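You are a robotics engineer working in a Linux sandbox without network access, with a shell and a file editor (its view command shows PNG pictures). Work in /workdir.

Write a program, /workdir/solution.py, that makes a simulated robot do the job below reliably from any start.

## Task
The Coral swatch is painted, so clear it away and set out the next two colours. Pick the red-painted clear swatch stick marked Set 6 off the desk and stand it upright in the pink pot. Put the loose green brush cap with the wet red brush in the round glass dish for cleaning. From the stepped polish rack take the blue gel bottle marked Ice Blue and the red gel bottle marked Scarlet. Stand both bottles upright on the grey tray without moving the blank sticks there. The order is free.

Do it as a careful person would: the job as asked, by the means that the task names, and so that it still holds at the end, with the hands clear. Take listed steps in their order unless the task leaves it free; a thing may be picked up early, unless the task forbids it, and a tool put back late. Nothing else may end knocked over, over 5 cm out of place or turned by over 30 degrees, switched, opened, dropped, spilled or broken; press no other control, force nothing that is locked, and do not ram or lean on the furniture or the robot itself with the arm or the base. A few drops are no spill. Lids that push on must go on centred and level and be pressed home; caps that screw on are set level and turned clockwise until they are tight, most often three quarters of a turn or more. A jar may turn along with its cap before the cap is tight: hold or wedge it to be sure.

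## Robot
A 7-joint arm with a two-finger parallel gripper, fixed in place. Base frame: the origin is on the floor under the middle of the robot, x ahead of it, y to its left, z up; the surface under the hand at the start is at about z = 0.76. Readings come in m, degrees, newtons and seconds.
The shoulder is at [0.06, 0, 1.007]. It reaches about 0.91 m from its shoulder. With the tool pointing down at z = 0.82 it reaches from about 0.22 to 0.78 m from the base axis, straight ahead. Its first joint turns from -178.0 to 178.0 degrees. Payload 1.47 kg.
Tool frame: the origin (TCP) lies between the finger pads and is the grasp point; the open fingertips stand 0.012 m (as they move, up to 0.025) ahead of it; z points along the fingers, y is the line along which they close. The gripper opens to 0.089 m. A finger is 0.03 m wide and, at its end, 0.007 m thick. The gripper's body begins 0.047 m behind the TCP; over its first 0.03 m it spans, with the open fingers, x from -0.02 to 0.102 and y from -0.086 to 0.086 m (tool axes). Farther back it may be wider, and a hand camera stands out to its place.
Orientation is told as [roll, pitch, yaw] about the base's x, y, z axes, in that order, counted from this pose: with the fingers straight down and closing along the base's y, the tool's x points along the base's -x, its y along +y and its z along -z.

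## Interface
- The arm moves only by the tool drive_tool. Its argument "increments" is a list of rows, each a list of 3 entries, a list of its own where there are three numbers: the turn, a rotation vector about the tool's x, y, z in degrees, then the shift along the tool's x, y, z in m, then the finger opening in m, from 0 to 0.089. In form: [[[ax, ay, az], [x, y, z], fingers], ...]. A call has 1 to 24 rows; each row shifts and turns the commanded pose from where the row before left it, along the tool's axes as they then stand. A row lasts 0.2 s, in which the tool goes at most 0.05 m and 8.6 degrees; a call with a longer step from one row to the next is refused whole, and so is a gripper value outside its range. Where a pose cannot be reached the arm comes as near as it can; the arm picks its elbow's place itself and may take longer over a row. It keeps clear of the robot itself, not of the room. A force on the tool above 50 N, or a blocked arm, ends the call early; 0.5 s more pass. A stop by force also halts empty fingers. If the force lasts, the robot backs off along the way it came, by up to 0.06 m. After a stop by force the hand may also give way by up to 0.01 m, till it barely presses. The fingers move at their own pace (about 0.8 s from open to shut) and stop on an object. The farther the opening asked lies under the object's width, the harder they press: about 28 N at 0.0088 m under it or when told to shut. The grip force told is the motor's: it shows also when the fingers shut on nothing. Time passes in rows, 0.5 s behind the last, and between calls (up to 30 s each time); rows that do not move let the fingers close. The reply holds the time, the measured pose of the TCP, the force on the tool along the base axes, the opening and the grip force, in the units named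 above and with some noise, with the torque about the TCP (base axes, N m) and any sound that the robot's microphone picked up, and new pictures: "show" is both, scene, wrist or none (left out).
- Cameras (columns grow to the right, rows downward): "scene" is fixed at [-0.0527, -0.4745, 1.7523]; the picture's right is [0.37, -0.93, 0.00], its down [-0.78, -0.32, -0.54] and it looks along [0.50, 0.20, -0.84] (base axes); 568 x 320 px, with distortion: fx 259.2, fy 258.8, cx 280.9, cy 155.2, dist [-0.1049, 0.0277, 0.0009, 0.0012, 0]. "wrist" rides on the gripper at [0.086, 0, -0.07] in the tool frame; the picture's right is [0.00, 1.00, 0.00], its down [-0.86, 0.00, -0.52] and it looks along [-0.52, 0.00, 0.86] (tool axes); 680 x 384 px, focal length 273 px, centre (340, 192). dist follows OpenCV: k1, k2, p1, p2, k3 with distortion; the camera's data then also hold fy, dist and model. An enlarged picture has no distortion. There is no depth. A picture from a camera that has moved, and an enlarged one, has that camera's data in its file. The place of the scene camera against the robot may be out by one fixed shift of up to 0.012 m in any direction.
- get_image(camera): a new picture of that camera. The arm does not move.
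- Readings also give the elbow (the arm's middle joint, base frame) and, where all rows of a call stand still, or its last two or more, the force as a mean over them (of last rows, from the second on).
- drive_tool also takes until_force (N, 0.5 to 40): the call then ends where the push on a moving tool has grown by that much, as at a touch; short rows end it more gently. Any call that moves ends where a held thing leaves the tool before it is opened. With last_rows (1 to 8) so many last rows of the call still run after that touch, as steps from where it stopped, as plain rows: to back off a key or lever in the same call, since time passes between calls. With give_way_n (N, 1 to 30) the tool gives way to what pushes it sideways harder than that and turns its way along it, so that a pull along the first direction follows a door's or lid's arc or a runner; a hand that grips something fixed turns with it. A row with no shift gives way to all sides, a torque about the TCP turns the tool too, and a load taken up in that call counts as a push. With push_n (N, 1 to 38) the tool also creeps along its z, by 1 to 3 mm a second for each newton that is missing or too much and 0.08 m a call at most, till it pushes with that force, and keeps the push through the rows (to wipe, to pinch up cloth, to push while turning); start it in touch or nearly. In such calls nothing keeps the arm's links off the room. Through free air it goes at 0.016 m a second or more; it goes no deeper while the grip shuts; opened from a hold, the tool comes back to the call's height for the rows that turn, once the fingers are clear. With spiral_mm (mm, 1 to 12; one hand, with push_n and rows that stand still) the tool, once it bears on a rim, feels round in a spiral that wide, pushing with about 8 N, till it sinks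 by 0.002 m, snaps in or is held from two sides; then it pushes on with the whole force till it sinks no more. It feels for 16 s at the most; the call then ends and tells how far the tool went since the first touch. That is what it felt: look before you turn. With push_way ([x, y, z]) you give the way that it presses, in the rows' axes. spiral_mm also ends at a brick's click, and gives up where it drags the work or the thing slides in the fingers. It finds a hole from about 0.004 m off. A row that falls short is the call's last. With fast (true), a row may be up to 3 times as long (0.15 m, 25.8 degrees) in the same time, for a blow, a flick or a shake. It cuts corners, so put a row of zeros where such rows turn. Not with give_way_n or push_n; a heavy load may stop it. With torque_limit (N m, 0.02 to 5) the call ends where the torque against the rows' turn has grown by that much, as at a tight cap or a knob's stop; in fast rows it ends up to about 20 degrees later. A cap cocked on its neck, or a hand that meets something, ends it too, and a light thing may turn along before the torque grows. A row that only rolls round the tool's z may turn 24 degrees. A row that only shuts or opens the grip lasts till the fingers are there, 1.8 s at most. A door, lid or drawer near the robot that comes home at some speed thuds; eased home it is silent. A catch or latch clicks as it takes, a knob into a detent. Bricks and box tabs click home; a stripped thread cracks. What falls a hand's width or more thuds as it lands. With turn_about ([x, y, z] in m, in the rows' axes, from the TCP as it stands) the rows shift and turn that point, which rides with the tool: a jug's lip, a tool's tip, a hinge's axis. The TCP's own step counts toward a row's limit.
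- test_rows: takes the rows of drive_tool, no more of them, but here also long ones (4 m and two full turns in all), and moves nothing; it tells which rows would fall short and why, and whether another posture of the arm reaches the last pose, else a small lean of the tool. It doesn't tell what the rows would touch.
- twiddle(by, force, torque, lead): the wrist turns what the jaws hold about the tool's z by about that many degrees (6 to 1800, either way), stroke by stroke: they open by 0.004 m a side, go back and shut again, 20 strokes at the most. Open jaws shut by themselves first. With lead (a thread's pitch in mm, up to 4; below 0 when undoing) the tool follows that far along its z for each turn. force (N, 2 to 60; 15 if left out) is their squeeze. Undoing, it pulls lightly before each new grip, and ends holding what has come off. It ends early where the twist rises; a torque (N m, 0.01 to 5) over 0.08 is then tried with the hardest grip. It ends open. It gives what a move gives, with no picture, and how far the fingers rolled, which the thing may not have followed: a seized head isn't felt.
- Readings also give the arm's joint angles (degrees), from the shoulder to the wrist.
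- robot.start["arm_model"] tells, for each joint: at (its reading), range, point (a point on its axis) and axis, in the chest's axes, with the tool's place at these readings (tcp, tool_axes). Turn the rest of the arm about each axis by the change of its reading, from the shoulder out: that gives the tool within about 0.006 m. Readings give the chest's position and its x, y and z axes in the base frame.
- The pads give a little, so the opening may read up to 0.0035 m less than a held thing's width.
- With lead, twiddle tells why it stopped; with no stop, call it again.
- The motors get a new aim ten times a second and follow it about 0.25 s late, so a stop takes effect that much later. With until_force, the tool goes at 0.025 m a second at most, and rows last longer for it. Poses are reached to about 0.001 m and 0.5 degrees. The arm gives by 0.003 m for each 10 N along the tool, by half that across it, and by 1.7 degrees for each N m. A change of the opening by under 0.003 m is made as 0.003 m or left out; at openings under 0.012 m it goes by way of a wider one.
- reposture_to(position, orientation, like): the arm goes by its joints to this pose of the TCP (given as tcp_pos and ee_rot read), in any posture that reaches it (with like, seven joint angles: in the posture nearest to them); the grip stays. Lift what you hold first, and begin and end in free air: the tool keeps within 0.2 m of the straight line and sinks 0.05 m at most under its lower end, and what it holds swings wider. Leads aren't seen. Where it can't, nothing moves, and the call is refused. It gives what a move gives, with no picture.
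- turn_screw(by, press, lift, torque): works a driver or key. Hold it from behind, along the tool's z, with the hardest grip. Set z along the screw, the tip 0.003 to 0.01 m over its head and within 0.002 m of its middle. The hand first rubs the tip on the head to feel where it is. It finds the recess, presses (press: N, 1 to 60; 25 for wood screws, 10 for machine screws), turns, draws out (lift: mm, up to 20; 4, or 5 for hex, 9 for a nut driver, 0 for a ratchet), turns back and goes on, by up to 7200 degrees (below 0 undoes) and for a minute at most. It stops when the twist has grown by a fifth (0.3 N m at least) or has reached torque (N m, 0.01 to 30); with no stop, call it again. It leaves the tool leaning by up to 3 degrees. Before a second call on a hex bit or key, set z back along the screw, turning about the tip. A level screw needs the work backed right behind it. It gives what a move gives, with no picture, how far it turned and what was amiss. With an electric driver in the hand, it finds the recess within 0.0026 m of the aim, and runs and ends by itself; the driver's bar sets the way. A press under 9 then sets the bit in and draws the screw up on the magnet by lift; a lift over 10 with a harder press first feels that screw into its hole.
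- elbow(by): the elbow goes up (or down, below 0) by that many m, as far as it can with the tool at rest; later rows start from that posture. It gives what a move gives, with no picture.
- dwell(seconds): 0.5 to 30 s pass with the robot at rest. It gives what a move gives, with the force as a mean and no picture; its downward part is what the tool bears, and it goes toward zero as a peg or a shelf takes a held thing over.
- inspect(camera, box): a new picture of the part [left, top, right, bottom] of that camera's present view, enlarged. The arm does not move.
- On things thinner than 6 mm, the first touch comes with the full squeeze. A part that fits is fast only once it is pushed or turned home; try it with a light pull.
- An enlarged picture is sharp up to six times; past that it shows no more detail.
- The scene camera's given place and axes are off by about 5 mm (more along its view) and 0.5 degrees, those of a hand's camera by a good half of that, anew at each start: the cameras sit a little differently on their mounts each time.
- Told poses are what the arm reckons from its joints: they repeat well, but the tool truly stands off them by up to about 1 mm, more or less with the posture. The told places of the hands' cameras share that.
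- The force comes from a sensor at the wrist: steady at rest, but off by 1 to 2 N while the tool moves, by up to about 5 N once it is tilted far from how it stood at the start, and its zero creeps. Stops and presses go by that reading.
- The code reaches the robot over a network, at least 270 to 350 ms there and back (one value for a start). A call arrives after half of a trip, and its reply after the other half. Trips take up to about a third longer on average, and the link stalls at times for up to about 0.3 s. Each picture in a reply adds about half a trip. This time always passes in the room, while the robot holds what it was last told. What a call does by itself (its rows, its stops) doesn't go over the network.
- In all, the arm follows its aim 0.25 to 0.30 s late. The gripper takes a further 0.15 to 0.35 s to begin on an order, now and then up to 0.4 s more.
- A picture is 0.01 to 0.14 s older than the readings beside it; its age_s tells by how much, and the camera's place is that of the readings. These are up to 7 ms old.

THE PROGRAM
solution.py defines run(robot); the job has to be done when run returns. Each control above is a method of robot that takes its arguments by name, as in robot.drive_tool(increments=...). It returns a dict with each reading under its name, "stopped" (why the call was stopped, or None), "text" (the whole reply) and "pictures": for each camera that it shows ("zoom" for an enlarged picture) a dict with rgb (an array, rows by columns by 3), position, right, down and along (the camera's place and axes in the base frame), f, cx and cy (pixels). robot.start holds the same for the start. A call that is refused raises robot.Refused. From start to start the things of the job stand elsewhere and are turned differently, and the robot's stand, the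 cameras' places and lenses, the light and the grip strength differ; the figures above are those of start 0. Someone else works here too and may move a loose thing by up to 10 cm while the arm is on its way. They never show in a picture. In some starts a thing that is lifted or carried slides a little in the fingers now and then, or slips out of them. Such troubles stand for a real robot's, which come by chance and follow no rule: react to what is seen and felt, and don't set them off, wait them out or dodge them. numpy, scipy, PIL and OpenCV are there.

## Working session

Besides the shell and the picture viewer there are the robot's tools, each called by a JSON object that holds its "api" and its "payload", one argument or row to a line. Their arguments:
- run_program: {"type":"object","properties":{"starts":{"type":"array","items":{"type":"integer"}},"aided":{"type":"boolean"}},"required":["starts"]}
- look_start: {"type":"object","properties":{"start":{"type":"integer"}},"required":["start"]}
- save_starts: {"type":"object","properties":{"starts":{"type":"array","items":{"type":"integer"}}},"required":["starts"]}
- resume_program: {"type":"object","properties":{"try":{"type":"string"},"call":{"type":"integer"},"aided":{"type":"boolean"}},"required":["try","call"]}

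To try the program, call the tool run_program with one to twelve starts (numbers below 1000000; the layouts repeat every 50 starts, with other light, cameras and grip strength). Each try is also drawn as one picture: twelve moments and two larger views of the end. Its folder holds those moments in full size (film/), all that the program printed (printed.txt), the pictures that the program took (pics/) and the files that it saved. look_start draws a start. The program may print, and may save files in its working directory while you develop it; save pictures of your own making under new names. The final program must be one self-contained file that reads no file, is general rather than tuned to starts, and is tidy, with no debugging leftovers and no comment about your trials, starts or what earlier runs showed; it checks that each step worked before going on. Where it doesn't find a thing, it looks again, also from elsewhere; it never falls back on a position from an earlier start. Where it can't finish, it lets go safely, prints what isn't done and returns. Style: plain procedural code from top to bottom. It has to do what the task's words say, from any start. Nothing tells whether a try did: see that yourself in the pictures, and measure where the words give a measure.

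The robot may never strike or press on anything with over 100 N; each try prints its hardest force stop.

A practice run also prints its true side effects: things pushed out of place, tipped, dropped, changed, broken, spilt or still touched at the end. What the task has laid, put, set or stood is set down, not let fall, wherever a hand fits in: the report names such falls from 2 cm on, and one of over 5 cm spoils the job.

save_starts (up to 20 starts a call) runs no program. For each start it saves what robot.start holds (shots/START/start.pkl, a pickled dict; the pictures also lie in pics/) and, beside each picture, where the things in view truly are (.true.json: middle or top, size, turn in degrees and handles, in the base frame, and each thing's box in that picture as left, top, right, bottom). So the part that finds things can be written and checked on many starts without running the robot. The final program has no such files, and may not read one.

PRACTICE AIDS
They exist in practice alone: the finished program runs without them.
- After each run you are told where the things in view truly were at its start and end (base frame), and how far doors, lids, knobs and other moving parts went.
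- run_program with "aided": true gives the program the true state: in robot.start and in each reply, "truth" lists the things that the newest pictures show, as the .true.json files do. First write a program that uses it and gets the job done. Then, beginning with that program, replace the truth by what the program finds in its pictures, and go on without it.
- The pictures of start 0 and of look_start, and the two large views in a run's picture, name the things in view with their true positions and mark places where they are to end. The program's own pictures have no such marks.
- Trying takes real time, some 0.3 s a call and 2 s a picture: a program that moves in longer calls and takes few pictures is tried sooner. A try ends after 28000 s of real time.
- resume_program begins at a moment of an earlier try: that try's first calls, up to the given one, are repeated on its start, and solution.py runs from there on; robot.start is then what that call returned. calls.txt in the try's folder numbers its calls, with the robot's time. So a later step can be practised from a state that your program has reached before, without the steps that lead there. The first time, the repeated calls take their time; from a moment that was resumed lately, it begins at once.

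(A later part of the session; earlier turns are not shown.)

{"api": "run_program", "payload": {
  "starts": [104,105,106,107,108,109,110,111,112,114,115,118],
  "aided": true
}}

```text
start 104: the program ran to its end; ended at 540 s after 312 calls; force stops 0; side effects: none; picture: runs/055_start104/film.png
truly, at the start (base frame, m): swatch stick middle [0.247, -0.138, 0.762], turned 18.0 degrees; brush pot middle [0.422, -0.017, 0.798], turned 96.0 degrees; gel polish bottle middle [0.84, 0.179, 0.785], turned -121.0 degrees; swatch tray top [0.58, -0.595, 0.763], turned -90.0 degrees; brush cap middle [0.566, -0.336, 0.768], turned 16.0 degrees; glass dish middle [0.447, -0.623, 0.775], turned 7.0 degrees; gel polish bottle middle [0.478, -0.177, 0.78], turned 98.0 degrees; marker cap middle [0.517, -0.112, 0.766], turned 17.0 degrees; marker pen middle [0.501, -0.061, 0.766], turned 17.0 degrees; brush cap middle [0.646, -0.421, 0.794], turned -89.0 degrees; brush cap middle [0.673, -0.42, 0.794], turned 3.0 degrees; gel polish box lid middle [0.614, -0.058, 0.779], turned to -0.0 degrees (shut 0.0, open 150.0); base coat bottle middle [0.646, -0.421, 0.78], turned -89.0 degrees; low heat key middle [0.757, -0.222, 0.851], slid to -0.0 (shut 0.0, open 0.002); business card middle [0.667, -0.346, 0.76], turned -120.0 degrees; ten second key middle [0.751, -0.162, 0.851], slid to -0.0 (shut 0.0, open 0.002)
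truly, at the end (base frame, m): brush pot middle [0.422, -0.017, 0.798], turned 96.0 degrees; gel polish bottle middle [0.527, -0.637, 0.783], turned 172.0 degrees; swatch tray top [0.58, -0.595, 0.763], turned -90.0 degrees; gel polish bottle middle [0.527, -0.555, 0.783], turned -165.0 degrees; brush cap middle [0.448, -0.627, 0.783], turned 35.0 degrees; glass dish middle [0.447, -0.623, 0.775], turned 7.0 degrees; brush cap middle [0.527, -0.555, 0.797], turned -165.0 degrees; brush cap middle [0.527, -0.637, 0.797], turned 172.0 degrees; swatch stick middle [0.555, -0.597, 0.765], turned 86.0 degrees; swatch stick middle [0.582, -0.595, 0.765], turned 91.0 degrees; swatch tray middle [0.58, -0.595, 0.764], turned -90.0 degrees; swatch stick middle [0.609, -0.597, 0.765], turned 88.0 degrees; swatch stick middle [0.636, -0.595, 0.765], turned 93.0 degrees; brush cap middle [0.646, -0.421, 0.794], turned -89.0 degrees; brush cap middle [0.673, -0.42, 0.794], turned 3.0 degrees; cleanser pump middle [0.799, -0.58, 0.888], slid to -0.0 (shut 0.0, open 0.012)
truly, parts that move: gel polish box lid turns from 0 (shut) to 150 (open) degrees: -0 at the start, -0 to -0 on the way, -0 at the end; low heat key slides from 0 (shut) to 2 (open) mm: -0 at the start, -0 to -0 on the way, -0 at the end; ten second key slides from 0 (shut) to 2 (open) mm: -0 at the start, -0 to -0 on the way, -0 at the end; nail tip case lid turns from 0 (shut) to 115 (open) degrees: -0 at the start, -0 to -0 on the way, -0 at the end; thirty second key slides from 0 (shut) to 2 (open) mm: -0 at the start, -0 to -0 on the way, -0 at the end; sixty second key slides from 0 (shut) to 2 (open) mm: -0 at the start, -0 to -0 on the way, -0 at the end; cleanser pump slides from 0 (shut) to 12 (open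) mm: -0 at the start, -0 to -0 on the way, -0 at the end
Setback with the swatch stick: the swatch stick has been moved.
Done: swatch stick upright in the pink pot.
Done: brush cap in the glass dish.
Done: Ice Blue bottle on the tray.
Done: Scarlet bottle on the tray.
t 539.4 pics 89 cpu 70

start 105: the program ran to its end; ended at 473 s after 282 calls; force stops 0; side effects: none; picture: runs/055_start105/film.png
truly, at the start (base frame, m): brush pot middle [0.42, -0.076, 0.798], turned -173.0 degrees; gel polish bottle middle [0.84, 0.179, 0.785], turned -121.0 degrees; swatch tray top [0.58, -0.595, 0.763], turned -90.0 degrees; gel polish bottle middle [0.908, 0.138, 0.817], turned -106.0 degrees; brush cap middle [0.566, -0.336, 0.768], turned 16.0 degrees; glass dish middle [0.252, -0.579, 0.775], turned 142.0 degrees; marker cap middle [0.517, -0.112, 0.766], turned 17.0 degrees; marker pen middle [0.501, -0.061, 0.766], turned 17.0 degrees; gel polish box lid middle [0.614, -0.058, 0.779], turned to -0.0 degrees (shut 0.0, open 150.0); gel polish box middle [0.616, -0.057, 0.769], turned -72.0 degrees; ten second key middle [0.751, -0.162, 0.851], slid to -0.0 (shut 0.0, open 0.002); low heat key middle [0.757, -0.222, 0.851], slid to -0.0 (shut 0.0, open 0.002); thirty second key middle [0.766, -0.18, 0.855], slid to -0.0 (shut 0.0, open 0.002); sixty second key middle [0.768, -0.201, 0.855], slid to -0.0 (shut 0.0, open 0.002); brush cap middle [0.646, -0.421, 0.794], turned -89.0 degrees; gel polish bottle middle [0.532, -0.471, 0.78], turned 136.0 degrees
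truly, at the end (base frame, m): brush pot middle [0.42, -0.076, 0.798], turned -173.0 degrees; gel polish bottle middle [0.529, -0.635, 0.783], turned 172.0 degrees; swatch tray top [0.58, -0.595, 0.763], turned -90.0 degrees; gel polish bottle middle [0.527, -0.553, 0.783], turned -165.0 degrees; brush cap middle [0.253, -0.583, 0.782], turned 16.0 degrees; glass dish middle [0.252, -0.58, 0.775], turned 141.0 degrees; brush cap middle [0.527, -0.553, 0.797], turned -165.0 degrees; brush cap middle [0.529, -0.635, 0.797], turned 172.0 degrees; swatch stick middle [0.555, -0.597, 0.765], turned 86.0 degrees; swatch stick middle [0.582, -0.595, 0.765], turned 91.0 degrees; swatch tray middle [0.58, -0.595, 0.764], turned -90.0 degrees; swatch stick middle [0.609, -0.597, 0.765], turned 88.0 degrees; gel polish bottle middle [0.532, -0.471, 0.78], turned 136.0 degrees; swatch stick middle [0.636, -0.595, 0.765], turned 93.0 degrees; brush cap middle [0.646, -0.421, 0.794], turned -89.0 degrees; brush cap middle [0.673, -0.42, 0.794], turned 3.0 degrees
truly, parts that move: gel polish box lid turns from 0 (shut) to 150 (open) degrees: -0 at the start, -0 to -0 on the way, -0 at the end; ten second key slides from 0 (shut) to 2 (open) mm: -0 at the start, -0 to -0 on the way, -0 at the end; low heat key slides from 0 (shut) to 2 (open) mm: -0 at the start, -0 to -0 on the way, -0 at the end; thirty second key slides from 0 (shut) to 2 (open) mm: -0 at the start, -0 to -0 on the way, -0 at the end; sixty second key slides from 0 (shut) to 2 (open) mm: -0 at the start, -0 to -0 on the way, -0 at the end; nail tip case lid turns from 0 (shut) to 115 (open) degrees: -0 at the start, -0 to -0 on the way, -0 at the end; cleanser pump slides from 0 (shut) to 12 (open) mm: -0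 at the start, -0 to -0 on the way, -0 at the end
Done: swatch stick upright in the pink pot.
Done: brush cap in the glass dish.
Done: Ice Blue bottle on the tray.
Done: Scarlet bottle on the tray.
t 473.3 pics 83 cpu 67

start 106: the program ran to its end; ended at 426 s after 258 calls; force stops 0; side effects: none; picture: runs/055_start106/film.png
truly, at the start (base frame, m): swatch stick middle [0.358, -0.372, 0.762], turned 171.0 degrees; brush pot middle [0.288, -0.048, 0.798], turned -81.0 degrees; gel polish bottle middle [0.84, 0.179, 0.785], turned -121.0 degrees; swatch tray top [0.58, -0.595, 0.763], turned -90.0 degrees; gel polish bottle middle [0.908, 0.138, 0.817], turned -106.0 degrees; brush cap middle [0.566, -0.336, 0.768], turned 16.0 degrees; glass dish middle [0.272, -0.543, 0.775], turned 130.0 degrees; marker cap middle [0.517, -0.112, 0.766], turned 17.0 degrees; marker pen middle [0.501, -0.061, 0.766], turned 17.0 degrees; gel polish box lid middle [0.614, -0.058, 0.779], turned to -0.0 degrees (shut 0.0, open 150.0); ten second key middle [0.751, -0.162, 0.851], slid to -0.0 (shut 0.0, open 0.002); gel polish box middle [0.616, -0.057, 0.769], turned -72.0 degrees; thirty second key middle [0.766, -0.18, 0.855], slid to -0.0 (shut 0.0, open 0.002); low heat key middle [0.757, -0.222, 0.851], slid to -0.0 (shut 0.0, open 0.002); sixty second key middle [0.768, -0.201, 0.855], slid to -0.0 (shut 0.0, open 0.002)
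truly, at the end (base frame, m): brush pot middle [0.288, -0.048, 0.798], turned -81.0 degrees; gel polish bottle middle [0.527, -0.635, 0.783], turned 172.0 degrees; swatch tray top [0.58, -0.595, 0.763], turned -90.0 degrees; gel polish bottle middle [0.525, -0.553, 0.783], turned -165.0 degrees; glass dish middle [0.272, -0.543, 0.775], turned 130.0 degrees; brush cap middle [0.525, -0.553, 0.797], turned -165.0 degrees; brush cap middle [0.527, -0.635, 0.797], turned 172.0 degrees; swatch stick middle [0.555, -0.597, 0.765], turned 86.0 degrees; swatch stick middle [0.582, -0.595, 0.765], turned 91.0 degrees; swatch tray middle [0.58, -0.595, 0.764], turned -90.0 degrees; swatch stick middle [0.609, -0.597, 0.765], turned 88.0 degrees; swatch stick middle [0.636, -0.595, 0.765], turned 93.0 degrees; brush cap middle [0.646, -0.421, 0.794], turned -89.0 degrees; brush cap middle [0.673, -0.42, 0.794], turned 3.0 degrees; cleanser pump middle [0.799, -0.58, 0.888], slid to -0.0 (shut 0.0, open 0.012); base coat bottle middle [0.646, -0.421, 0.78], turned -89.0 degrees
truly, parts that move: gel polish box lid turns from 0 (shut) to 150 (open) degrees: -0 at the start, -0 to -0 on the way, -0 at the end; ten second key slides from 0 (shut) to 2 (open) mm: -0 at the start, -0 to -0 on the way, -0 at the end; thirty second key slides from 0 (shut) to 2 (open) mm: -0 at the start, -0 to -0 on the way, -0 at the end; low heat key slides from 0 (shut) to 2 (open) mm: -0 at the start, -0 to -0 on the way, -0 at the end; sixty second key slides from 0 (shut) to 2 (open) mm: -0 at the start, -0 to -0 on the way, -0 at the end; nail tip case lid turns from 0 (shut) to 115 (open) degrees: -0 at the start, -0 to -0 on the way, -0 at the end; cleanser pump slides from 0 (shut) to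 12 (open) mm: -0 at the start, -0 to -0 on the way, -0 at the end
Done: swatch stick upright in the pink pot.
Done: brush cap in the glass dish.
Done: Ice Blue bottle on the tray.
Done: Scarlet bottle on the tray.
t 426.2 pics 79 cpu 59

start 107: the program ran to its end; ended at 475 s after 289 calls; force stops 0; side effects: none; picture: runs/055_start107/film.png
truly, at the start (base frame, m): swatch stick middle [0.289, -0.117, 0.762], turned 57.0 degrees; brush pot middle [0.393, -0.016, 0.798], turned -81.0 degrees; gel polish bottle middle [0.84, 0.179, 0.785], turned -121.0 degrees; swatch tray top [0.58, -0.595, 0.763], turned -90.0 degrees; gel polish bottle middle [0.908, 0.138, 0.817], turned -106.0 degrees; brush cap middle [0.566, -0.336, 0.768], turned 16.0 degrees; glass dish middle [0.456, -0.283, 0.775], turned 96.0 degrees; marker cap middle [0.517, -0.112, 0.766], turned 17.0 degrees; gel polish bottle middle [0.512, -0.436, 0.78], turned 118.0 degrees; marker pen middle [0.501, -0.061, 0.766], turned 17.0 degrees; brush cap middle [0.646, -0.421, 0.794], turned -89.0 degrees; brush cap middle [0.673, -0.42, 0.794], turned 3.0 degrees; gel polish box lid middle [0.614, -0.058, 0.779], turned to -0.0 degrees (shut 0.0, open 150.0); business card middle [0.667, -0.346, 0.76], turned -120.0 degrees; base coat bottle middle [0.646, -0.421, 0.78], turned -89.0 degrees; low heat key middle [0.757, -0.222, 0.851], slid to -0.0 (shut 0.0, open 0.002)
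truly, at the end (base frame, m): brush pot middle [0.393, -0.016, 0.798], turned -81.0 degrees; gel polish bottle middle [0.528, -0.638, 0.783], turned 172.0 degrees; swatch tray top [0.58, -0.595, 0.763], turned -90.0 degrees; gel polish bottle middle [0.526, -0.555, 0.783], turned -165.0 degrees; brush cap middle [0.457, -0.287, 0.783], turned 25.0 degrees; glass dish middle [0.456, -0.283, 0.775], turned 96.0 degrees; brush cap middle [0.526, -0.555, 0.797], turned -165.0 degrees; brush cap middle [0.528, -0.638, 0.797], turned 172.0 degrees; swatch stick middle [0.555, -0.597, 0.765], turned 86.0 degrees; swatch stick middle [0.582, -0.595, 0.765], turned 91.0 degrees; swatch tray middle [0.58, -0.595, 0.764], turned -90.0 degrees; swatch stick middle [0.609, -0.597, 0.765], turned 88.0 degrees; swatch stick middle [0.636, -0.595, 0.765], turned 93.0 degrees; brush cap middle [0.646, -0.421, 0.794], turned -89.0 degrees; gel polish bottle middle [0.512, -0.436, 0.78], turned 118.0 degrees; brush cap middle [0.673, -0.42, 0.794], turned 3.0 degrees
truly, parts that move: gel polish box lid turns from 0 (shut) to 150 (open) degrees: -0 at the start, -0 to -0 on the way, -0 at the end; low heat key slides from 0 (shut) to 2 (open) mm: -0 at the start, -0 to -0 on the way, -0 at the end; nail tip case lid turns from 0 (shut) to 115 (open) degrees: -0 at the start, -0 to -0 on the way, -0 at the end; ten second key slides from 0 (shut) to 2 (open) mm: -0 at the start, -0 to -0 on the way, -0 at the end; thirty second key slides from 0 (shut) to 2 (open) mm: -0 at the start, -0 to -0 on the way, -0 at the end; sixty second key slides from 0 (shut) to 2 (open) mm: -0 at the start, -0 to -0 on the way, -0 at the end; cleanser pump slides from 0 (shut) to 12 (open) mm: -0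 at the start, -0 to -0 on the way, -0 at the end
Setback with the swatch stick: the swatch stick is no longer in sight.
Done: swatch stick upright in the pink pot.
Done: brush cap in the glass dish.
Done: Ice Blue bottle on the tray.
Done: Scarlet bottle on the tray.
t 475.3 pics 87 cpu 68

start 108: the program ran to its end; ended at 475 s after 310 calls; force stops 0; side effects: none; picture: runs/055_start108/film.png
truly, at the start (base frame, m): swatch stick middle [0.411, -0.094, 0.762], turned 101.0 degrees; brush pot middle [0.332, 0.022, 0.798], turned 121.0 degrees; swatch tray top [0.58, -0.595, 0.763], turned -90.0 degrees; brush cap middle [0.566, -0.336, 0.768], turned 16.0 degrees; glass dish middle [0.392, -0.492, 0.775], turned 25.0 degrees; gel polish bottle middle [0.5, -0.241, 0.78], turned 163.0 degrees; marker cap middle [0.517, -0.112, 0.766], turned 17.0 degrees; marker pen middle [0.501, -0.061, 0.766], turned 17.0 degrees; gel polish box lid middle [0.614, -0.058, 0.779], turned to -0.0 degrees (shut 0.0, open 150.0); ten second key middle [0.751, -0.162, 0.851], slid to -0.0 (shut 0.0, open 0.002); gel polish box middle [0.616, -0.057, 0.769], turned -72.0 degrees; low heat key middle [0.757, -0.222, 0.851], slid to -0.0 (shut 0.0, open 0.002); thirty second key middle [0.766, -0.18, 0.855], slid to -0.0 (shut 0.0, open 0.002); sixty second key middle [0.768, -0.201, 0.855], slid to -0.0 (shut 0.0, open 0.002); mixing cup middle [0.679, -0.039, 0.768], turned -90.0 degrees; brush cap middle [0.646, -0.421, 0.794], turned -89.0 degrees
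truly, at the end (base frame, m): brush pot middle [0.332, 0.022, 0.798], turned 121.0 degrees; gel polish bottle middle [0.533, -0.581, 0.783], turned 172.0 degrees; swatch tray top [0.58, -0.595, 0.763], turned -90.0 degrees; gel polish bottle middle [0.523, -0.609, 0.783], turned -169.0 degrees; brush cap middle [0.395, -0.496, 0.783], turned 33.0 degrees; glass dish middle [0.393, -0.493, 0.775], turned 24.0 degrees; brush cap middle [0.533, -0.581, 0.797], turned 172.0 degrees; brush cap middle [0.523, -0.609, 0.797], turned -169.0 degrees; swatch stick middle [0.555, -0.597, 0.765], turned 86.0 degrees; swatch stick middle [0.582, -0.595, 0.765], turned 91.0 degrees; swatch tray middle [0.58, -0.595, 0.764], turned -90.0 degrees; swatch stick middle [0.609, -0.597, 0.765], turned 88.0 degrees; swatch stick middle [0.636, -0.595, 0.765], turned 93.0 degrees; brush cap middle [0.646, -0.421, 0.794], turned -89.0 degrees; brush cap middle [0.673, -0.42, 0.794], turned 3.0 degrees; cleanser pump middle [0.799, -0.58, 0.888], slid to -0.0 (shut 0.0, open 0.012)
truly, parts that move: gel polish box lid turns from 0 (shut) to 150 (open) degrees: -0 at the start, -0 to -0 on the way, -0 at the end; ten second key slides from 0 (shut) to 2 (open) mm: -0 at the start, -0 to -0 on the way, -0 at the end; low heat key slides from 0 (shut) to 2 (open) mm: -0 at the start, -0 to -0 on the way, -0 at the end; thirty second key slides from 0 (shut) to 2 (open) mm: -0 at the start, -0 to -0 on the way, -0 at the end; sixty second key slides from 0 (shut) to 2 (open) mm: -0 at the start, -0 to -0 on the way, -0 at the end; nail tip case lid turns from 0 (shut) to 115 (open) degrees: -0 at the start, -0 to -0 on the way, -0 at the end; cleanser pump slides from 0 (shut) to 12 (open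) mm: -0 at the start, -0 to -0 on the way, -0 at the end
Done: swatch stick upright in the pink pot.
Done: brush cap in the glass dish.
Done: Ice Blue bottle on the tray.
Done: Scarlet bottle on the tray.
t 475.3 pics 83 cpu 64

start 109: the program ran to its end; ended at 435 s after 258 calls; force stops 0; side effects: none; picture: runs/055_start109/film.png
truly, at the start (base frame, m): swatch stick middle [0.378, -0.399, 0.762], turned -125.0 degrees; brush pot middle [0.367, 0.161, 0.798], turned -133.0 degrees; gel polish bottle middle [0.84, 0.179, 0.785], turned -121.0 degrees; swatch tray top [0.58, -0.595, 0.763], turned -90.0 degrees; brush cap middle [0.566, -0.336, 0.768], turned 16.0 degrees; glass dish middle [0.33, -0.619, 0.775], turned -147.0 degrees; gel polish bottle middle [0.522, -0.321, 0.78], turned -114.0 degrees; swatch stick middle [0.555, -0.597, 0.765], turned 86.0 degrees; brush cap middle [0.646, -0.421, 0.794], turned -89.0 degrees
truly, at the end (base frame, m): brush pot middle [0.367, 0.161, 0.798], turned -133.0 degrees; gel polish bottle middle [0.527, -0.637, 0.783], turned 172.0 degrees; swatch tray top [0.58, -0.595, 0.763], turned -90.0 degrees; gel polish bottle middle [0.527, -0.554, 0.783], turned -165.0 degrees; brush cap middle [0.331, -0.623, 0.783], turned 26.0 degrees; glass dish middle [0.33, -0.619, 0.775], turned -147.0 degrees; brush cap middle [0.527, -0.554, 0.797], turned -165.0 degrees; brush cap middle [0.527, -0.637, 0.797], turned 172.0 degrees; swatch stick middle [0.555, -0.597, 0.765], turned 86.0 degrees; swatch stick middle [0.582, -0.595, 0.765], turned 91.0 degrees; swatch tray middle [0.58, -0.595, 0.764], turned -90.0 degrees; swatch stick middle [0.609, -0.597, 0.765], turned 88.0 degrees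; swatch stick middle [0.636, -0.595, 0.765], turned 93.0 degrees; brush cap middle [0.646, -0.421, 0.794], turned -89.0 degrees; brush cap middle [0.673, -0.42, 0.794], turned 3.0 degrees; cleanser pump middle [0.799, -0.58, 0.888], slid to -0.0 (shut 0.0, open 0.012)
truly, parts that move: gel polish box lid turns from 0 (shut) to 150 (open) degrees: -0 at the start, -0 to -0 on the way, -0 at the end; nail tip case lid turns from 0 (shut) to 115 (open) degrees: -0 at the start, -0 to -0 on the way, -0 at the end; ten second key slides from 0 (shut) to 2 (open) mm: -0 at the start, -0 to -0 on the way, -0 at the end; thirty second key slides from 0 (shut) to 2 (open) mm: -0 at the start, -0 to -0 on the way, -0 at the end; sixty second key slides from 0 (shut) to 2 (open) mm: -0 at the start, -0 to -0 on the way, -0 at the end; low heat key slides from 0 (shut) to 2 (open) mm: -0 at the start, -0 to -0 on the way, -0 at the end; cleanser pump slides from 0 (shut) to 12 (open) mm: -0 at the start, -0 to -0 on the way, -0 at the end
Done: swatch stick upright in the pink pot.
Done: brush cap in the glass dish.
Done: Ice Blue bottle on the tray.
Done: Scarlet bottle on the tray.
t 435.2 pics 79 cpu 60

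start 110: the program did not end by itself; ended at 160 s after 85 calls; force stops 0; side effects: none; picture: runs/055_start110/film.png
truly, at the start (base frame, m): swatch stick middle [0.364, -0.278, 0.762], turned -86.0 degrees; brush pot middle [0.406, 0.204, 0.798], turned 160.0 degrees; gel polish bottle middle [0.84, 0.179, 0.785], turned -121.0 degrees; swatch tray top [0.58, -0.595, 0.763], turned -90.0 degrees; gel polish bottle middle [0.908, 0.138, 0.817], turned -106.0 degrees; brush cap middle [0.566, -0.336, 0.768], turned 16.0 degrees; glass dish middle [0.315, -0.556, 0.775], turned 14.0 degrees; emery board middle [0.5, 0.18, 0.762], turned -82.0 degrees; marker pen middle [0.501, -0.061, 0.766], turned 17.0 degrees; marker cap middle [0.517, -0.112, 0.766], turned 17.0 degrees; gel brush middle [0.543, 0.34, 0.764], turned -9.0 degrees; gel polish box lid middle [0.614, -0.058, 0.779], turned to -0.0 degrees (shut 0.0, open 150.0); gel polish box middle [0.616, -0.057, 0.769], turned -72.0 degrees
truly, at the end (base frame, m): swatch stick middle [0.387, 0.192, 0.814], turned -137.0 degrees; brush pot middle [0.406, 0.204, 0.798], turned 160.0 degrees; swatch tray top [0.58, -0.595, 0.763], turned -90.0 degrees; brush cap middle [0.566, -0.336, 0.768], turned 16.0 degrees; glass dish middle [0.315, -0.556, 0.775], turned 14.0 degrees; emery board middle [0.5, 0.18, 0.762], turned -82.0 degrees; nail tip case lid middle [0.719, 0.22, 0.779], turned to -0.0 degrees (shut 0.0, open 115.0); marker pen middle [0.501, -0.061, 0.766], turned 17.0 degrees; jar lid middle [0.72, 0.15, 0.781], turned -90.0 degrees; nail tip case middle [0.72, 0.22, 0.769], turned -90.0 degrees; gel polish box lid middle [0.614, -0.058, 0.779], turned to -0.0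 degrees (shut 0.0, open 150.0); gel polish box middle [0.616, -0.057, 0.769], turned -72.0 degrees; marker cap middle [0.517, -0.112, 0.766], turned 17.0 degrees; nail buffer middle [0.708, -0.052, 0.779], turned -87.0 degrees; nail buffer middle [0.704, -0.051, 0.766], turned -86.0 degrees; brush cap middle [0.84, 0.179, 0.799], turned -121.0 degrees
truly, parts that move: gel polish box lid turns from 0 (shut) to 150 (open) degrees: -0 at the start, -0 to -0 on the way, -0 at the end; nail tip case lid turns from 0 (shut) to 115 (open) degrees: -0 at the start, -0 to -0 on the way, -0 at the end; ten second key slides from 0 (shut) to 2 (open) mm: -0 at the start, -0 to -0 on the way, -0 at the end; thirty second key slides from 0 (shut) to 2 (open) mm: -0 at the start, -0 to -0 on the way, -0 at the end; sixty second key slides from 0 (shut) to 2 (open) mm: -0 at the start, -0 to -0 on the way, -0 at the end; low heat key slides from 0 (shut) to 2 (open) mm: -0 at the start, -0 to -0 on the way, -0 at the end

start 111: the program ran to its end; ended at 467 s after 262 calls; force stops 0; side effects: none; picture: runs/055_start111/film.png
truly, at the start (base frame, m): swatch stick middle [0.365, -0.074, 0.762], turned -108.0 degrees; brush pot middle [0.376, 0.278, 0.798], turned -87.0 degrees; gel polish bottle middle [0.84, 0.179, 0.785], turned -121.0 degrees; swatch tray top [0.58, -0.595, 0.763], turned -90.0 degrees; gel polish bottle middle [0.908, 0.138, 0.817], turned -106.0 degrees; brush cap middle [0.566, -0.336, 0.768], turned 16.0 degrees; glass dish middle [0.398, -0.619, 0.775], turned -54.0 degrees; emery board middle [0.5, 0.18, 0.762], turned -82.0 degrees; marker pen middle [0.501, -0.061, 0.766], turned 17.0 degrees; gel brush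 middle [0.543, 0.34, 0.764], turned -9.0 degrees; gel polish box lid middle [0.614, -0.058, 0.779], turned to -0.0 degrees (shut 0.0, open 150.0)
truly, at the end (base frame, m): brush pot middle [0.374, 0.277, 0.798], turned -89.0 degrees; gel polish bottle middle [0.527, -0.638, 0.783], turned 172.0 degrees; swatch tray top [0.58, -0.595, 0.763], turned -90.0 degrees; gel polish bottle middle [0.525, -0.556, 0.783], turned -165.0 degrees; brush cap middle [0.399, -0.622, 0.782], turned 28.0 degrees; glass dish middle [0.398, -0.619, 0.775], turned -54.0 degrees; brush cap middle [0.525, -0.556, 0.797], turned -165.0 degrees; brush cap middle [0.527, -0.638, 0.797], turned 172.0 degrees; swatch stick middle [0.555, -0.597, 0.765], turned 86.0 degrees; swatch stick middle [0.582, -0.595, 0.765], turned 91.0 degrees; swatch tray middle [0.58, -0.595, 0.764], turned -90.0 degrees; swatch stick middle [0.609, -0.597, 0.765], turned 88.0 degrees; swatch stick middle [0.636, -0.595, 0.765], turned 93.0 degrees; brush cap middle [0.646, -0.421, 0.794], turned -89.0 degrees; brush cap middle [0.673, -0.42, 0.794], turned 3.0 degrees; cleanser pump middle [0.799, -0.58, 0.888], slid to -0.0 (shut 0.0, open 0.012)
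truly, parts that move: gel polish box lid turns from 0 (shut) to 150 (open) degrees: -0 at the start, -0 to -0 on the way, -0 at the end; nail tip case lid turns from 0 (shut) to 115 (open) degrees: -0 at the start, -0 to -0 on the way, -0 at the end; ten second key slides from 0 (shut) to 2 (open) mm: -0 at the start, -0 to -0 on the way, -0 at the end; thirty second key slides from 0 (shut) to 2 (open) mm: -0 at the start, -0 to -0 on the way, -0 at the end; sixty second key slides from 0 (shut) to 2 (open) mm: -0 at the start, -0 to -0 on the way, -0 at the end; low heat key slides from 0 (shut) to 2 (open) mm: -0 at the start, -0 to -0 on the way, -0 at the end; cleanser pump slides from 0 (shut) to 12 (open) mm: -0 at the start, -0 to -0 on the way, -0 at the end; small foam drawer slides from 0 (shut) to 115 (open) mm: 0 at the start, 0 to 0 on the way, 0 at the end
Done: swatch stick upright in the pink pot.
Done: brush cap in the glass dish.
Done: Ice Blue bottle on the tray.
Done: Scarlet bottle on the tray.
t 466.7 pics 79 cpu 60

start 112: the program did not end by itself; ended at 176 s after 101 calls; force stops 0; side effects: none; picture: runs/055_start112/film.png
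truly, at the start (base frame, m): swatch stick middle [0.3, -0.38, 0.762], turned -134.0 degrees; brush pot middle [0.262, -0.199, 0.798], turned 36.0 degrees; swatch tray top [0.58, -0.645, 0.763], turned -90.0 degrees; brush cap middle [0.566, -0.386, 0.768], turned 16.0 degrees; glass dish middle [0.423, -0.515, 0.775], turned 2.0 degrees; gel polish bottle middle [0.521, -0.236, 0.78], turned 160.0 degrees; marker cap middle [0.517, -0.162, 0.766], turned 17.0 degrees; marker pen middle [0.501, -0.111, 0.766], turned 17.0 degrees
truly, at the end (base frame, m): swatch stick middle [0.243, -0.184, 0.814], turned 137.0 degrees; brush pot middle [0.261, -0.198, 0.798], turned 37.0 degrees; swatch tray top [0.58, -0.645, 0.763], turned -90.0 degrees; brush cap middle [0.566, -0.386, 0.768], turned 16.0 degrees; glass dish middle [0.423, -0.515, 0.775], turned 2.0 degrees; gel polish bottle middle [0.521, -0.236, 0.78], turned 160.0 degrees; marker pen middle [0.501, -0.111, 0.766], turned 17.0 degrees; gel polish box lid middle [0.614, -0.108, 0.779], turned to -0.0 degrees (shut 0.0, open 150.0); gel polish box middle [0.616, -0.107, 0.769], turned -72.0 degrees
truly, parts that move: gel polish box lid turns from 0 (shut) to 150 (open) degrees: -0 at the start, -0 to -0 on the way, -0 at the end; nail tip case lid turns from 0 (shut) to 115 (open) degrees: -0 at the start, -0 to -0 on the way, -0 at the end; ten second key slides from 0 (shut) to 2 (open) mm: -0 at the start, -0 to -0 on the way, -0 at the end; thirty second key slides from 0 (shut) to 2 (open) mm: -0 at the start, -0 to -0 on the way, -0 at the end; sixty second key slides from 0 (shut) to 2 (open) mm: -0 at the start, -0 to -0 on the way, -0 at the end; low heat key slides from 0 (shut) to 2 (open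) mm: -0 at the start, -0 to -0 on the way, -0 at the end

start 114: the program ran to its end; ended at 454 s after 259 calls; force stops 0; side effects: none; picture: runs/055_start114/film.png
truly, at the start (base frame, m): swatch stick middle [0.365, -0.232, 0.762], turned 127.0 degrees; brush pot middle [0.275, 0.242, 0.798], turned -173.0 degrees; gel polish bottle middle [0.84, 0.179, 0.785], turned -121.0 degrees; swatch tray top [0.58, -0.595, 0.763], turned -90.0 degrees; gel polish bottle middle [0.908, 0.138, 0.817], turned -106.0 degrees; brush cap middle [0.566, -0.336, 0.768], turned 16.0 degrees; glass dish middle [0.335, -0.369, 0.775], turned -81.0 degrees; brush cap middle [0.646, -0.421, 0.794], turned -89.0 degrees; brush cap middle [0.673, -0.42, 0.794], turned 3.0 degrees; base coat bottle middle [0.646, -0.421, 0.78], turned -89.0 degrees; gel polish bottle middle [0.632, -0.222, 0.78], turned 30.0 degrees; marker cap middle [0.517, -0.112, 0.766], turned 17.0 degrees; top coat bottle middle [0.673, -0.42, 0.78], turned 3.0 degrees; business card middle [0.667, -0.346, 0.76], turned -120.0 degrees; swatch stick middle [0.555, -0.597, 0.765], turned 86.0 degrees; swatch stick middle [0.582, -0.595, 0.765], turned 91.0 degrees
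truly, at the end (base frame, m): swatch stick middle [0.261, 0.224, 0.813], turned -120.0 degrees; brush pot middle [0.275, 0.242, 0.798], turned -173.0 degrees; gel polish bottle middle [0.528, -0.635, 0.783], turned 172.0 degrees; swatch tray top [0.58, -0.595, 0.763], turned -90.0 degrees; gel polish bottle middle [0.527, -0.553, 0.783], turned -165.0 degrees; brush cap middle [0.34, -0.369, 0.783], turned 65.0 degrees; glass dish middle [0.336, -0.37, 0.775], turned -81.0 degrees; brush cap middle [0.527, -0.553, 0.797], turned -165.0 degrees; brush cap middle [0.528, -0.635, 0.797], turned 172.0 degrees; swatch stick middle [0.555, -0.597, 0.765], turned 86.0 degrees; swatch stick middle [0.582, -0.595, 0.765], turned 91.0 degrees; swatch tray middle [0.58, -0.595, 0.764], turned -90.0 degrees; swatch stick middle [0.609, -0.597, 0.765], turned 88.0 degrees; swatch stick middle [0.636, -0.595, 0.765], turned 93.0 degrees; brush cap middle [0.646, -0.421, 0.794], turned -89.0 degrees; brush cap middle [0.673, -0.42, 0.794], turned 3.0 degrees
truly, parts that move: gel polish box lid turns from 0 (shut) to 150 (open) degrees: -0 at the start, -0 to -0 on the way, -0 at the end; nail tip case lid turns from 0 (shut) to 115 (open) degrees: -0 at the start, -0 to -0 on the way, -0 at the end; ten second key slides from 0 (shut) to 2 (open) mm: -0 at the start, -0 to -0 on the way, -0 at the end; thirty second key slides from 0 (shut) to 2 (open) mm: -0 at the start, -0 to -0 on the way, -0 at the end; sixty second key slides from 0 (shut) to 2 (open) mm: -0 at the start, -0 to -0 on the way, -0 at the end; low heat key slides from 0 (shut) to 2 (open) mm: -0 at the start, -0 to -0 on the way, -0 at the end; cleanser pump slides from 0 (shut) to 12 (open) mm: -0 at the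 start, -0 to -0 on the way, -0 at the end
Done: swatch stick upright in the pink pot.
Done: brush cap in the glass dish.
Done: Ice Blue bottle on the tray.
Done: Scarlet bottle on the tray.
t 454.1 pics 79 cpu 60

start 115: the program ran to its end; ended at 835 s after 509 calls; force stops 0; side effects: none; picture: runs/055_start115/film.png
truly, at the start (base frame, m): swatch stick middle [0.328, -0.374, 0.762], turned 165.0 degrees; brush pot middle [0.425, 0.072, 0.798], turned -124.0 degrees; swatch tray top [0.58, -0.595, 0.763], turned -90.0 degrees; gel polish bottle middle [0.908, 0.138, 0.817], turned -106.0 degrees; brush cap middle [0.566, -0.336, 0.768], turned 16.0 degrees; glass dish middle [0.249, -0.272, 0.775], turned -96.0 degrees; marker cap middle [0.517, -0.112, 0.766], turned 17.0 degrees; marker pen middle [0.501, -0.061, 0.766], turned 17.0 degrees; gel polish box lid middle [0.614, -0.058, 0.779], turned to -0.0 degrees (shut 0.0, open 150.0); gel polish box middle [0.616, -0.057, 0.769], turned -72.0 degrees; gel polish bottle middle [0.587, -0.264, 0.78], turned 54.0 degrees; ten second key middle [0.751, -0.162, 0.851], slid to -0.0 (shut 0.0, open 0.002); mixing cup middle [0.679, -0.039, 0.768], turned -90.0 degrees; thirty second key middle [0.766, -0.18, 0.855], slid to -0.0 (shut 0.0, open 0.002); low heat key middle [0.757, -0.222, 0.851], slid to -0.0 (shut 0.0, open 0.002); nail buffer middle [0.708, -0.052, 0.779], turned -87.0 degrees
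truly, at the end (base frame, m): brush pot middle [0.425, 0.072, 0.798], turned -124.0 degrees; gel polish bottle middle [0.53, -0.637, 0.783], turned -143.0 degrees; swatch tray top [0.58, -0.595, 0.763], turned -90.0 degrees; gel polish bottle middle [0.526, -0.555, 0.783], turned -165.0 degrees; brush cap middle [0.253, -0.272, 0.782], turned 94.0 degrees; glass dish middle [0.249, -0.272, 0.775], turned -96.0 degrees; brush cap middle [0.526, -0.555, 0.797], turned -165.0 degrees; brush cap middle [0.53, -0.637, 0.797], turned -143.0 degrees; swatch stick middle [0.555, -0.597, 0.765], turned 86.0 degrees; swatch stick middle [0.582, -0.595, 0.765], turned 91.0 degrees; swatch tray middle [0.58, -0.595, 0.764], turned -90.0 degrees; swatch stick middle [0.609, -0.597, 0.765], turned 88.0 degrees; swatch stick middle [0.636, -0.595, 0.765], turned 93.0 degrees; brush cap middle [0.646, -0.421, 0.794], turned -89.0 degrees; brush cap middle [0.673, -0.42, 0.794], turned 3.0 degrees; cleanser pump middle [0.799, -0.58, 0.888], slid to -0.0 (shut 0.0, open 0.012)
truly, parts that move: gel polish box lid turns from 0 (shut) to 150 (open) degrees: -0 at the start, -0 to -0 on the way, -0 at the end; ten second key slides from 0 (shut) to 2 (open) mm: -0 at the start, -0 to -0 on the way, -0 at the end; thirty second key slides from 0 (shut) to 2 (open) mm: -0 at the start, -0 to -0 on the way, -0 at the end; low heat key slides from 0 (shut) to 2 (open) mm: -0 at the start, -0 to -0 on the way, -0 at the end; nail tip case lid turns from 0 (shut) to 115 (open) degrees: -0 at the start, -0 to -0 on the way, -0 at the end; sixty second key slides from 0 (shut) to 2 (open) mm: -0 at the start, -0 to -0 on the way, -0 at the end; cleanser pump slides from 0 (shut) to 12 (open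) mm: -0 at the start, -0 to -0 on the way, -0 at the end
Setback with the swatch stick: the swatch stick has been moved.
Setback with the Ice Blue bottle: stopped in row 9: the held thing left the tool; the commanded pose is now the measured one.
Setback with the Ice Blue bottle: stopped in row 4: the held thing left the tool; the commanded pose is now the measured one.
Setback with the Scarlet bottle: there is no room on the tray.
Done: swatch stick upright in the pink pot.
Done: brush cap in the glass dish.
Done: Ice Blue bottle on the tray.
Done: Scarlet bottle on the tray.
t 835.1 pics 135 cpu 88

start 118: the program ran to its end; ended at 2860 s after 1341 calls; force stops 0; side effects: none; picture: runs/055_start118/film.png
truly, at the start (base frame, m): swatch stick middle [0.308, -0.27, 0.762], turned -25.0 degrees; brush pot middle [0.368, 0.083, 0.798], turned 132.0 degrees; gel polish bottle middle [0.84, 0.179, 0.785], turned -121.0 degrees; swatch tray top [0.58, -0.595, 0.763], turned -90.0 degrees; gel polish bottle middle [0.908, 0.138, 0.817], turned -106.0 degrees; brush cap middle [0.566, -0.336, 0.768], turned 16.0 degrees; glass dish middle [0.398, -0.541, 0.775], turned 39.0 degrees; emery board middle [0.5, 0.18, 0.762], turned -82.0 degrees; marker pen middle [0.501, -0.061, 0.766], turned 17.0 degrees; marker cap middle [0.517, -0.112, 0.766], turned 17.0 degrees; gel polish box lid middle [0.614, -0.058, 0.779], turned to -0.0 degrees (shut 0.0, open 150.0)
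truly, at the end (base frame, m): brush pot middle [0.368, 0.083, 0.798], turned 132.0 degrees; gel polish bottle middle [0.528, -0.636, 0.783], turned 172.0 degrees; swatch tray top [0.58, -0.595, 0.763], turned -90.0 degrees; gel polish bottle middle [0.527, -0.554, 0.783], turned -165.0 degrees; brush cap middle [0.4, -0.544, 0.783], turned 34.0 degrees; glass dish middle [0.398, -0.541, 0.775], turned 39.0 degrees; brush cap middle [0.527, -0.554, 0.797], turned -165.0 degrees; brush cap middle [0.528, -0.636, 0.797], turned 172.0 degrees; swatch stick middle [0.555, -0.597, 0.765], turned 86.0 degrees; swatch stick middle [0.582, -0.595, 0.765], turned 91.0 degrees; swatch tray middle [0.58, -0.595, 0.764], turned -90.0 degrees; swatch stick middle [0.609, -0.597, 0.765], turned 88.0 degrees; swatch stick middle [0.636, -0.595, 0.765], turned 93.0 degrees; brush cap middle [0.646, -0.421, 0.794], turned -89.0 degrees; brush cap middle [0.673, -0.42, 0.794], turned 3.0 degrees; cleanser pump middle [0.799, -0.58, 0.888], slid to -0.0 (shut 0.0, open 0.012)
truly, parts that move: gel polish box lid turns from 0 (shut) to 150 (open) degrees: -0 at the start, -0 to -0 on the way, -0 at the end; nail tip case lid turns from 0 (shut) to 115 (open) degrees: -0 at the start, -0 to -0 on the way, -0 at the end; ten second key slides from 0 (shut) to 2 (open) mm: -0 at the start, -0 to -0 on the way, -0 at the end; thirty second key slides from 0 (shut) to 2 (open) mm: -0 at the start, -0 to -0 on the way, -0 at the end; sixty second key slides from 0 (shut) to 2 (open) mm: -0 at the start, -0 to -0 on the way, -0 at the end; low heat key slides from 0 (shut) to 2 (open) mm: -0 at the start, -0 to -0 on the way, -0 at the end; cleanser pump slides from 0 (shut) to 12 (open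) mm: -0 at the start, -0 to -0 on the way, -0 at the end
Setback with the swatch stick: the stick is not in the fingers as it was taken.
Setback with the swatch stick: the stick is not in the fingers as it was taken.
Setback with the swatch stick: the stick is not in the fingers as it was taken.
Setback with the swatch stick: the stick is not in the fingers as it was taken.
Setback with the swatch stick: the stick is not in the fingers as it was taken.
Setback with the swatch stick: the stick is not in the fingers as it was taken.
Setback with the swatch stick: the stick is not in the fingers as it was taken.
Setback with the swatch stick: the stick is not in the fingers as it was taken.
Setback with the swatch stick: the stick is not in the fingers as it was taken.
Setback with the swatch stick: the stick is not in the fingers as it was taken.
Setback with the swatch stick: the stick is not in the fingers as it was taken.
Setback with the swatch stick: the stick is not in the fingers as it was taken.
Setback with the swatch stick: the stick is not in the fingers as it was taken.
Setback with the swatch stick: stopped in row 1: the held thing left the tool; the commanded pose is now the measured one.
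Setback with the swatch stick: stopped in row 1: the held thing left the tool; the commanded pose is now the measured one.
Setback with the swatch stick: the stick is not in the fingers as it was taken.
NOT DONE: swatch stick upright in the pink pot.
Done: brush cap in the glass dish.
Done: Ice Blue bottle on the tray.
Done: Scarlet bottle on the tray.
t 2859.9 pics 333 cpu 231
```

```bash
cd /workdir; python dev/sm.py '055_*' | grep -v inhand | cut -c1-420; for s in 110 112; do echo == $s; tail -8 runs/055_start$s/log.txt | cut -c1-200; cat runs/055_start$s/printed.txt | tail -5; tail -3 runs/055_start$s/calls.txt | cut -c1-200; ls -la --time-style=full-iso runs/055_start$s | tail -4; done; df -h /workdir /tmp; free -g; nproc
```

```text
055_start104 po0.57 di0.82 st0.76 ca0.80 tr0.81 bl0.76 re0.76 | pinch_0.066_45@c46 recover_stick@c56 slide_stick@c74 pinch_0.045_25_0@c74 pinch_0.066_52@c101 foot27,-0,77 foot27,1,76 lean10(0.90) lean10(0.90)
055_start105 po0.65 di0.84 st0.96 ca0.83 tr0.83 bl0.71 re0.77 | slide_stick@c46 pinch_0.045_25_180@c46 pinch_0.066_52@c73 foot26,-1,77 foot25,0,76 lean10(0.89) lean11(0.88)
055_start106 po0.57 di0.83 st0.93 ca0.80 tr0.82 bl0.76 re0.78 | pinch_0.066_52@c46 foot26,1,76 foot26,-1,75 lean9(0.91) lean8(0.91)
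055_start107 po0.67 di0.83 st0.96!!! ca0.82 tr0.80 bl0.72 re0.73 | slide_stick@c46 pinch_0.045_25_180@c46 recover_stick@c56 pinch_0.066_45@c77 foot32,1,71 foot31,2,70 lean12(0.91) lean12(0.90)
055_start108 po0.64 di0.81 st0.96 ca0.79 tr0.76 bl0.73 re0.76 | slide_stick@c46 pinch_0.045_25_0@c46 pinch_0.066_52@c101 foot26,1,77 foot26,1,77 lean16(0.74) lean16(0.72)
055_start109 po0.69 di0.82 st0.96 ca0.81 tr0.80 bl0.66 re0.72 | pinch_0.066_52@c46 foot28,0,77 foot27,-0,76 lean10(0.88) lean10(0.87)
055_start110 po0.65 di0.84 st0.96 | pinch_0.066_52@c46 foot27,-0,77 foot27,-2,77
055_start111 po0.69 di0.82 st0.71 ca0.81 tr0.80 bl0.75 re0.73 | pinch_0.066_52@c46 foot28,3,77 foot28,1,77 lean8(0.90) lean9(0.90)
055_start112 po0.33 di0.82 st0.96 | pinch_0.066_52@c48 left_the_tool@c76 foot27,-0,78 foot27,0,77
055_start114 po0.58 di0.81 st0.95 ca0.82 tr0.77 bl0.67 re0.70 | pinch_0.066_45@c48 foot32,1,70 foot32,2,70 lean11(0.91) lean11(0.92)
055_start115 po0.71 di0.78 st0.96 ca0.78 tr0.65 bl0.73!!!! fa0.57 re0.61 | pinch_0.066_45@c48 recover_stick@c56 slide_stick@c72 pinch_0.045_25_0@c72 pinch_0.066_52@c99 left_the_tool@c119 foot26,3,77 foot26,4,76 lean12(0.92) left_the_tool@c216 recover_blue@c216 take_fallen@c235 lay_in_the_open@c241 left_the_tool@c287 recover_blue@c287 take_fallen@c306 lay_in_the_open@c312 recover_red@c414 lean13(0.92)
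055_start118 po0.69 di0.85 st0.70 ca0.79 tr0.77 bl0.72 re0.73 | pinch_0.066_52@c46 left_the_tool@c59 foot27,1,77 recover_stick@c73 pinch_0.066_52@c122 foot27,1,77 recover_stick@c149 pinch_0.066_52@c198 foot27,1,78 recover_stick@c225 pinch_0.066_52@c274 left_the_tool@c287 foot27,0,77 recover_stick@c301 pinch_0.066_52@c350 foot27,1,77 recover_stick@c377 pinch_0.066_52@c426 foot27,1,78 recover_stick@c457 pinch_0.066_52@
== 110
  158 c82    . drive 1 [0.4306 0.2183 0.9535] q [ 31.  -7.  -1. 127.   0.  60.   0.] F [0.2, -0.2, 0.4] w 0.0888 0.1  
  158 c82    > recognise pot [0.4062 0.2037 0.835 ] 0.12
  158 c83     PIC p021_stick_stick_in_pot_rec
  158 c83     < find_flat pic pot [0.4062 0.2037 0.835 ] 0.12 = {look=pot score=0.6529 place=[0.407  0.2039 0.835 ] heading=0}  cpu 0.1
  158 c84     PIC p022_stick_stick_in_pot_rec_z
  158 c84     < find_flat pic pot [0.407  0.2039 0.835 ] 0.008 = {look=pot score=0.6777 place=[0.4068 0.2044 0.835 ] heading=0}  cpu 0.1
  158 c84    < recognise = {look=pot score=0.6777 place=[0.4068 0.2044 0.835 ] heading=0} TRUE [0.406, 0.204, 0.798] yaw 160.0 tilt 0 cpu 0.3
  158 c85    PIC p023_stick_stick_in_pot_z
83 158.9 s get_image
84 159.5 s inspect
85 160.2 s inspect
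-rw-r--r--   1 agent agent  310176 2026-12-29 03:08:21.917563766 +0000 p023_stick_stick_in_pot_z.png
drwxr-xr-x   2 agent agent    4096 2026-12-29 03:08:21.862519998 +0000 pics
-rw-r--r--   1 agent agent       0 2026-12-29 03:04:12.614267704 +0000 printed.txt
-rw-r--r--   1 agent agent   66527 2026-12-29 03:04:12.151948062 +0000 solution.py
== 112
  174 c98    . drive 1 [ 0.2806 -0.2166  0.9538] q [-23. -34. -19. 148. -12.  64.  10.] F [0.1, 0.0, -0.2] w 0.0888 0.1  
  174 c98    > recognise pot [ 0.2603 -0.1967  0.835 ] 0.12
  174 c99     PIC p021_stick_stick_in_pot_rec
  174 c99     < find_flat pic pot [ 0.2603 -0.1967  0.835 ] 0.12 = {look=pot score=0.3783 place=[ 0.2581 -0.1972  0.835 ] heading=0}  cpu 0.1
  174 c100     PIC p022_stick_stick_in_pot_rec_z
  174 c100     < find_flat pic pot [ 0.2581 -0.1972  0.835 ] 0.008 = {look=pot score=0.3303 place=[ 0.2585 -0.1966  0.835 ] heading=0}  cpu 0.1
  174 c100    < recognise = {look=pot score=0.3303 place=[ 0.2585 -0.1966  0.835 ] heading=0} TRUE [0.261, -0.198, 0.798] yaw 37.0 tilt 0 cpu 0.4
  174 c101    PIC p023_stick_stick_in_pot_z
99 174.1 s get_image
100 174.7 s inspect
101 175.4 s inspect
-rw-r--r--   1 agent agent  397581 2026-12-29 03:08:31.845564128 +0000 p023_stick_stick_in_pot_z.png
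drwxr-xr-x   2 agent agent    4096 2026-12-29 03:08:31.791538476 +0000 pics
-rw-r--r--   1 agent agent       0 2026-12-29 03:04:12.590575476 +0000 printed.txt
-rw-r--r--   1 agent agent   66527 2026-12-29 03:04:12.123030864 +0000 solution.py
Filesystem      Size  Used Avail Use% Mounted on
/dev/vda        252G  4.8G   77G   6% /
/dev/vda        252G  4.8G   77G   6% /
               total        used        free      shared  buff/cache   available
Mem:               3           0           3           0           0           3
Swap:              0           0           0
2
```

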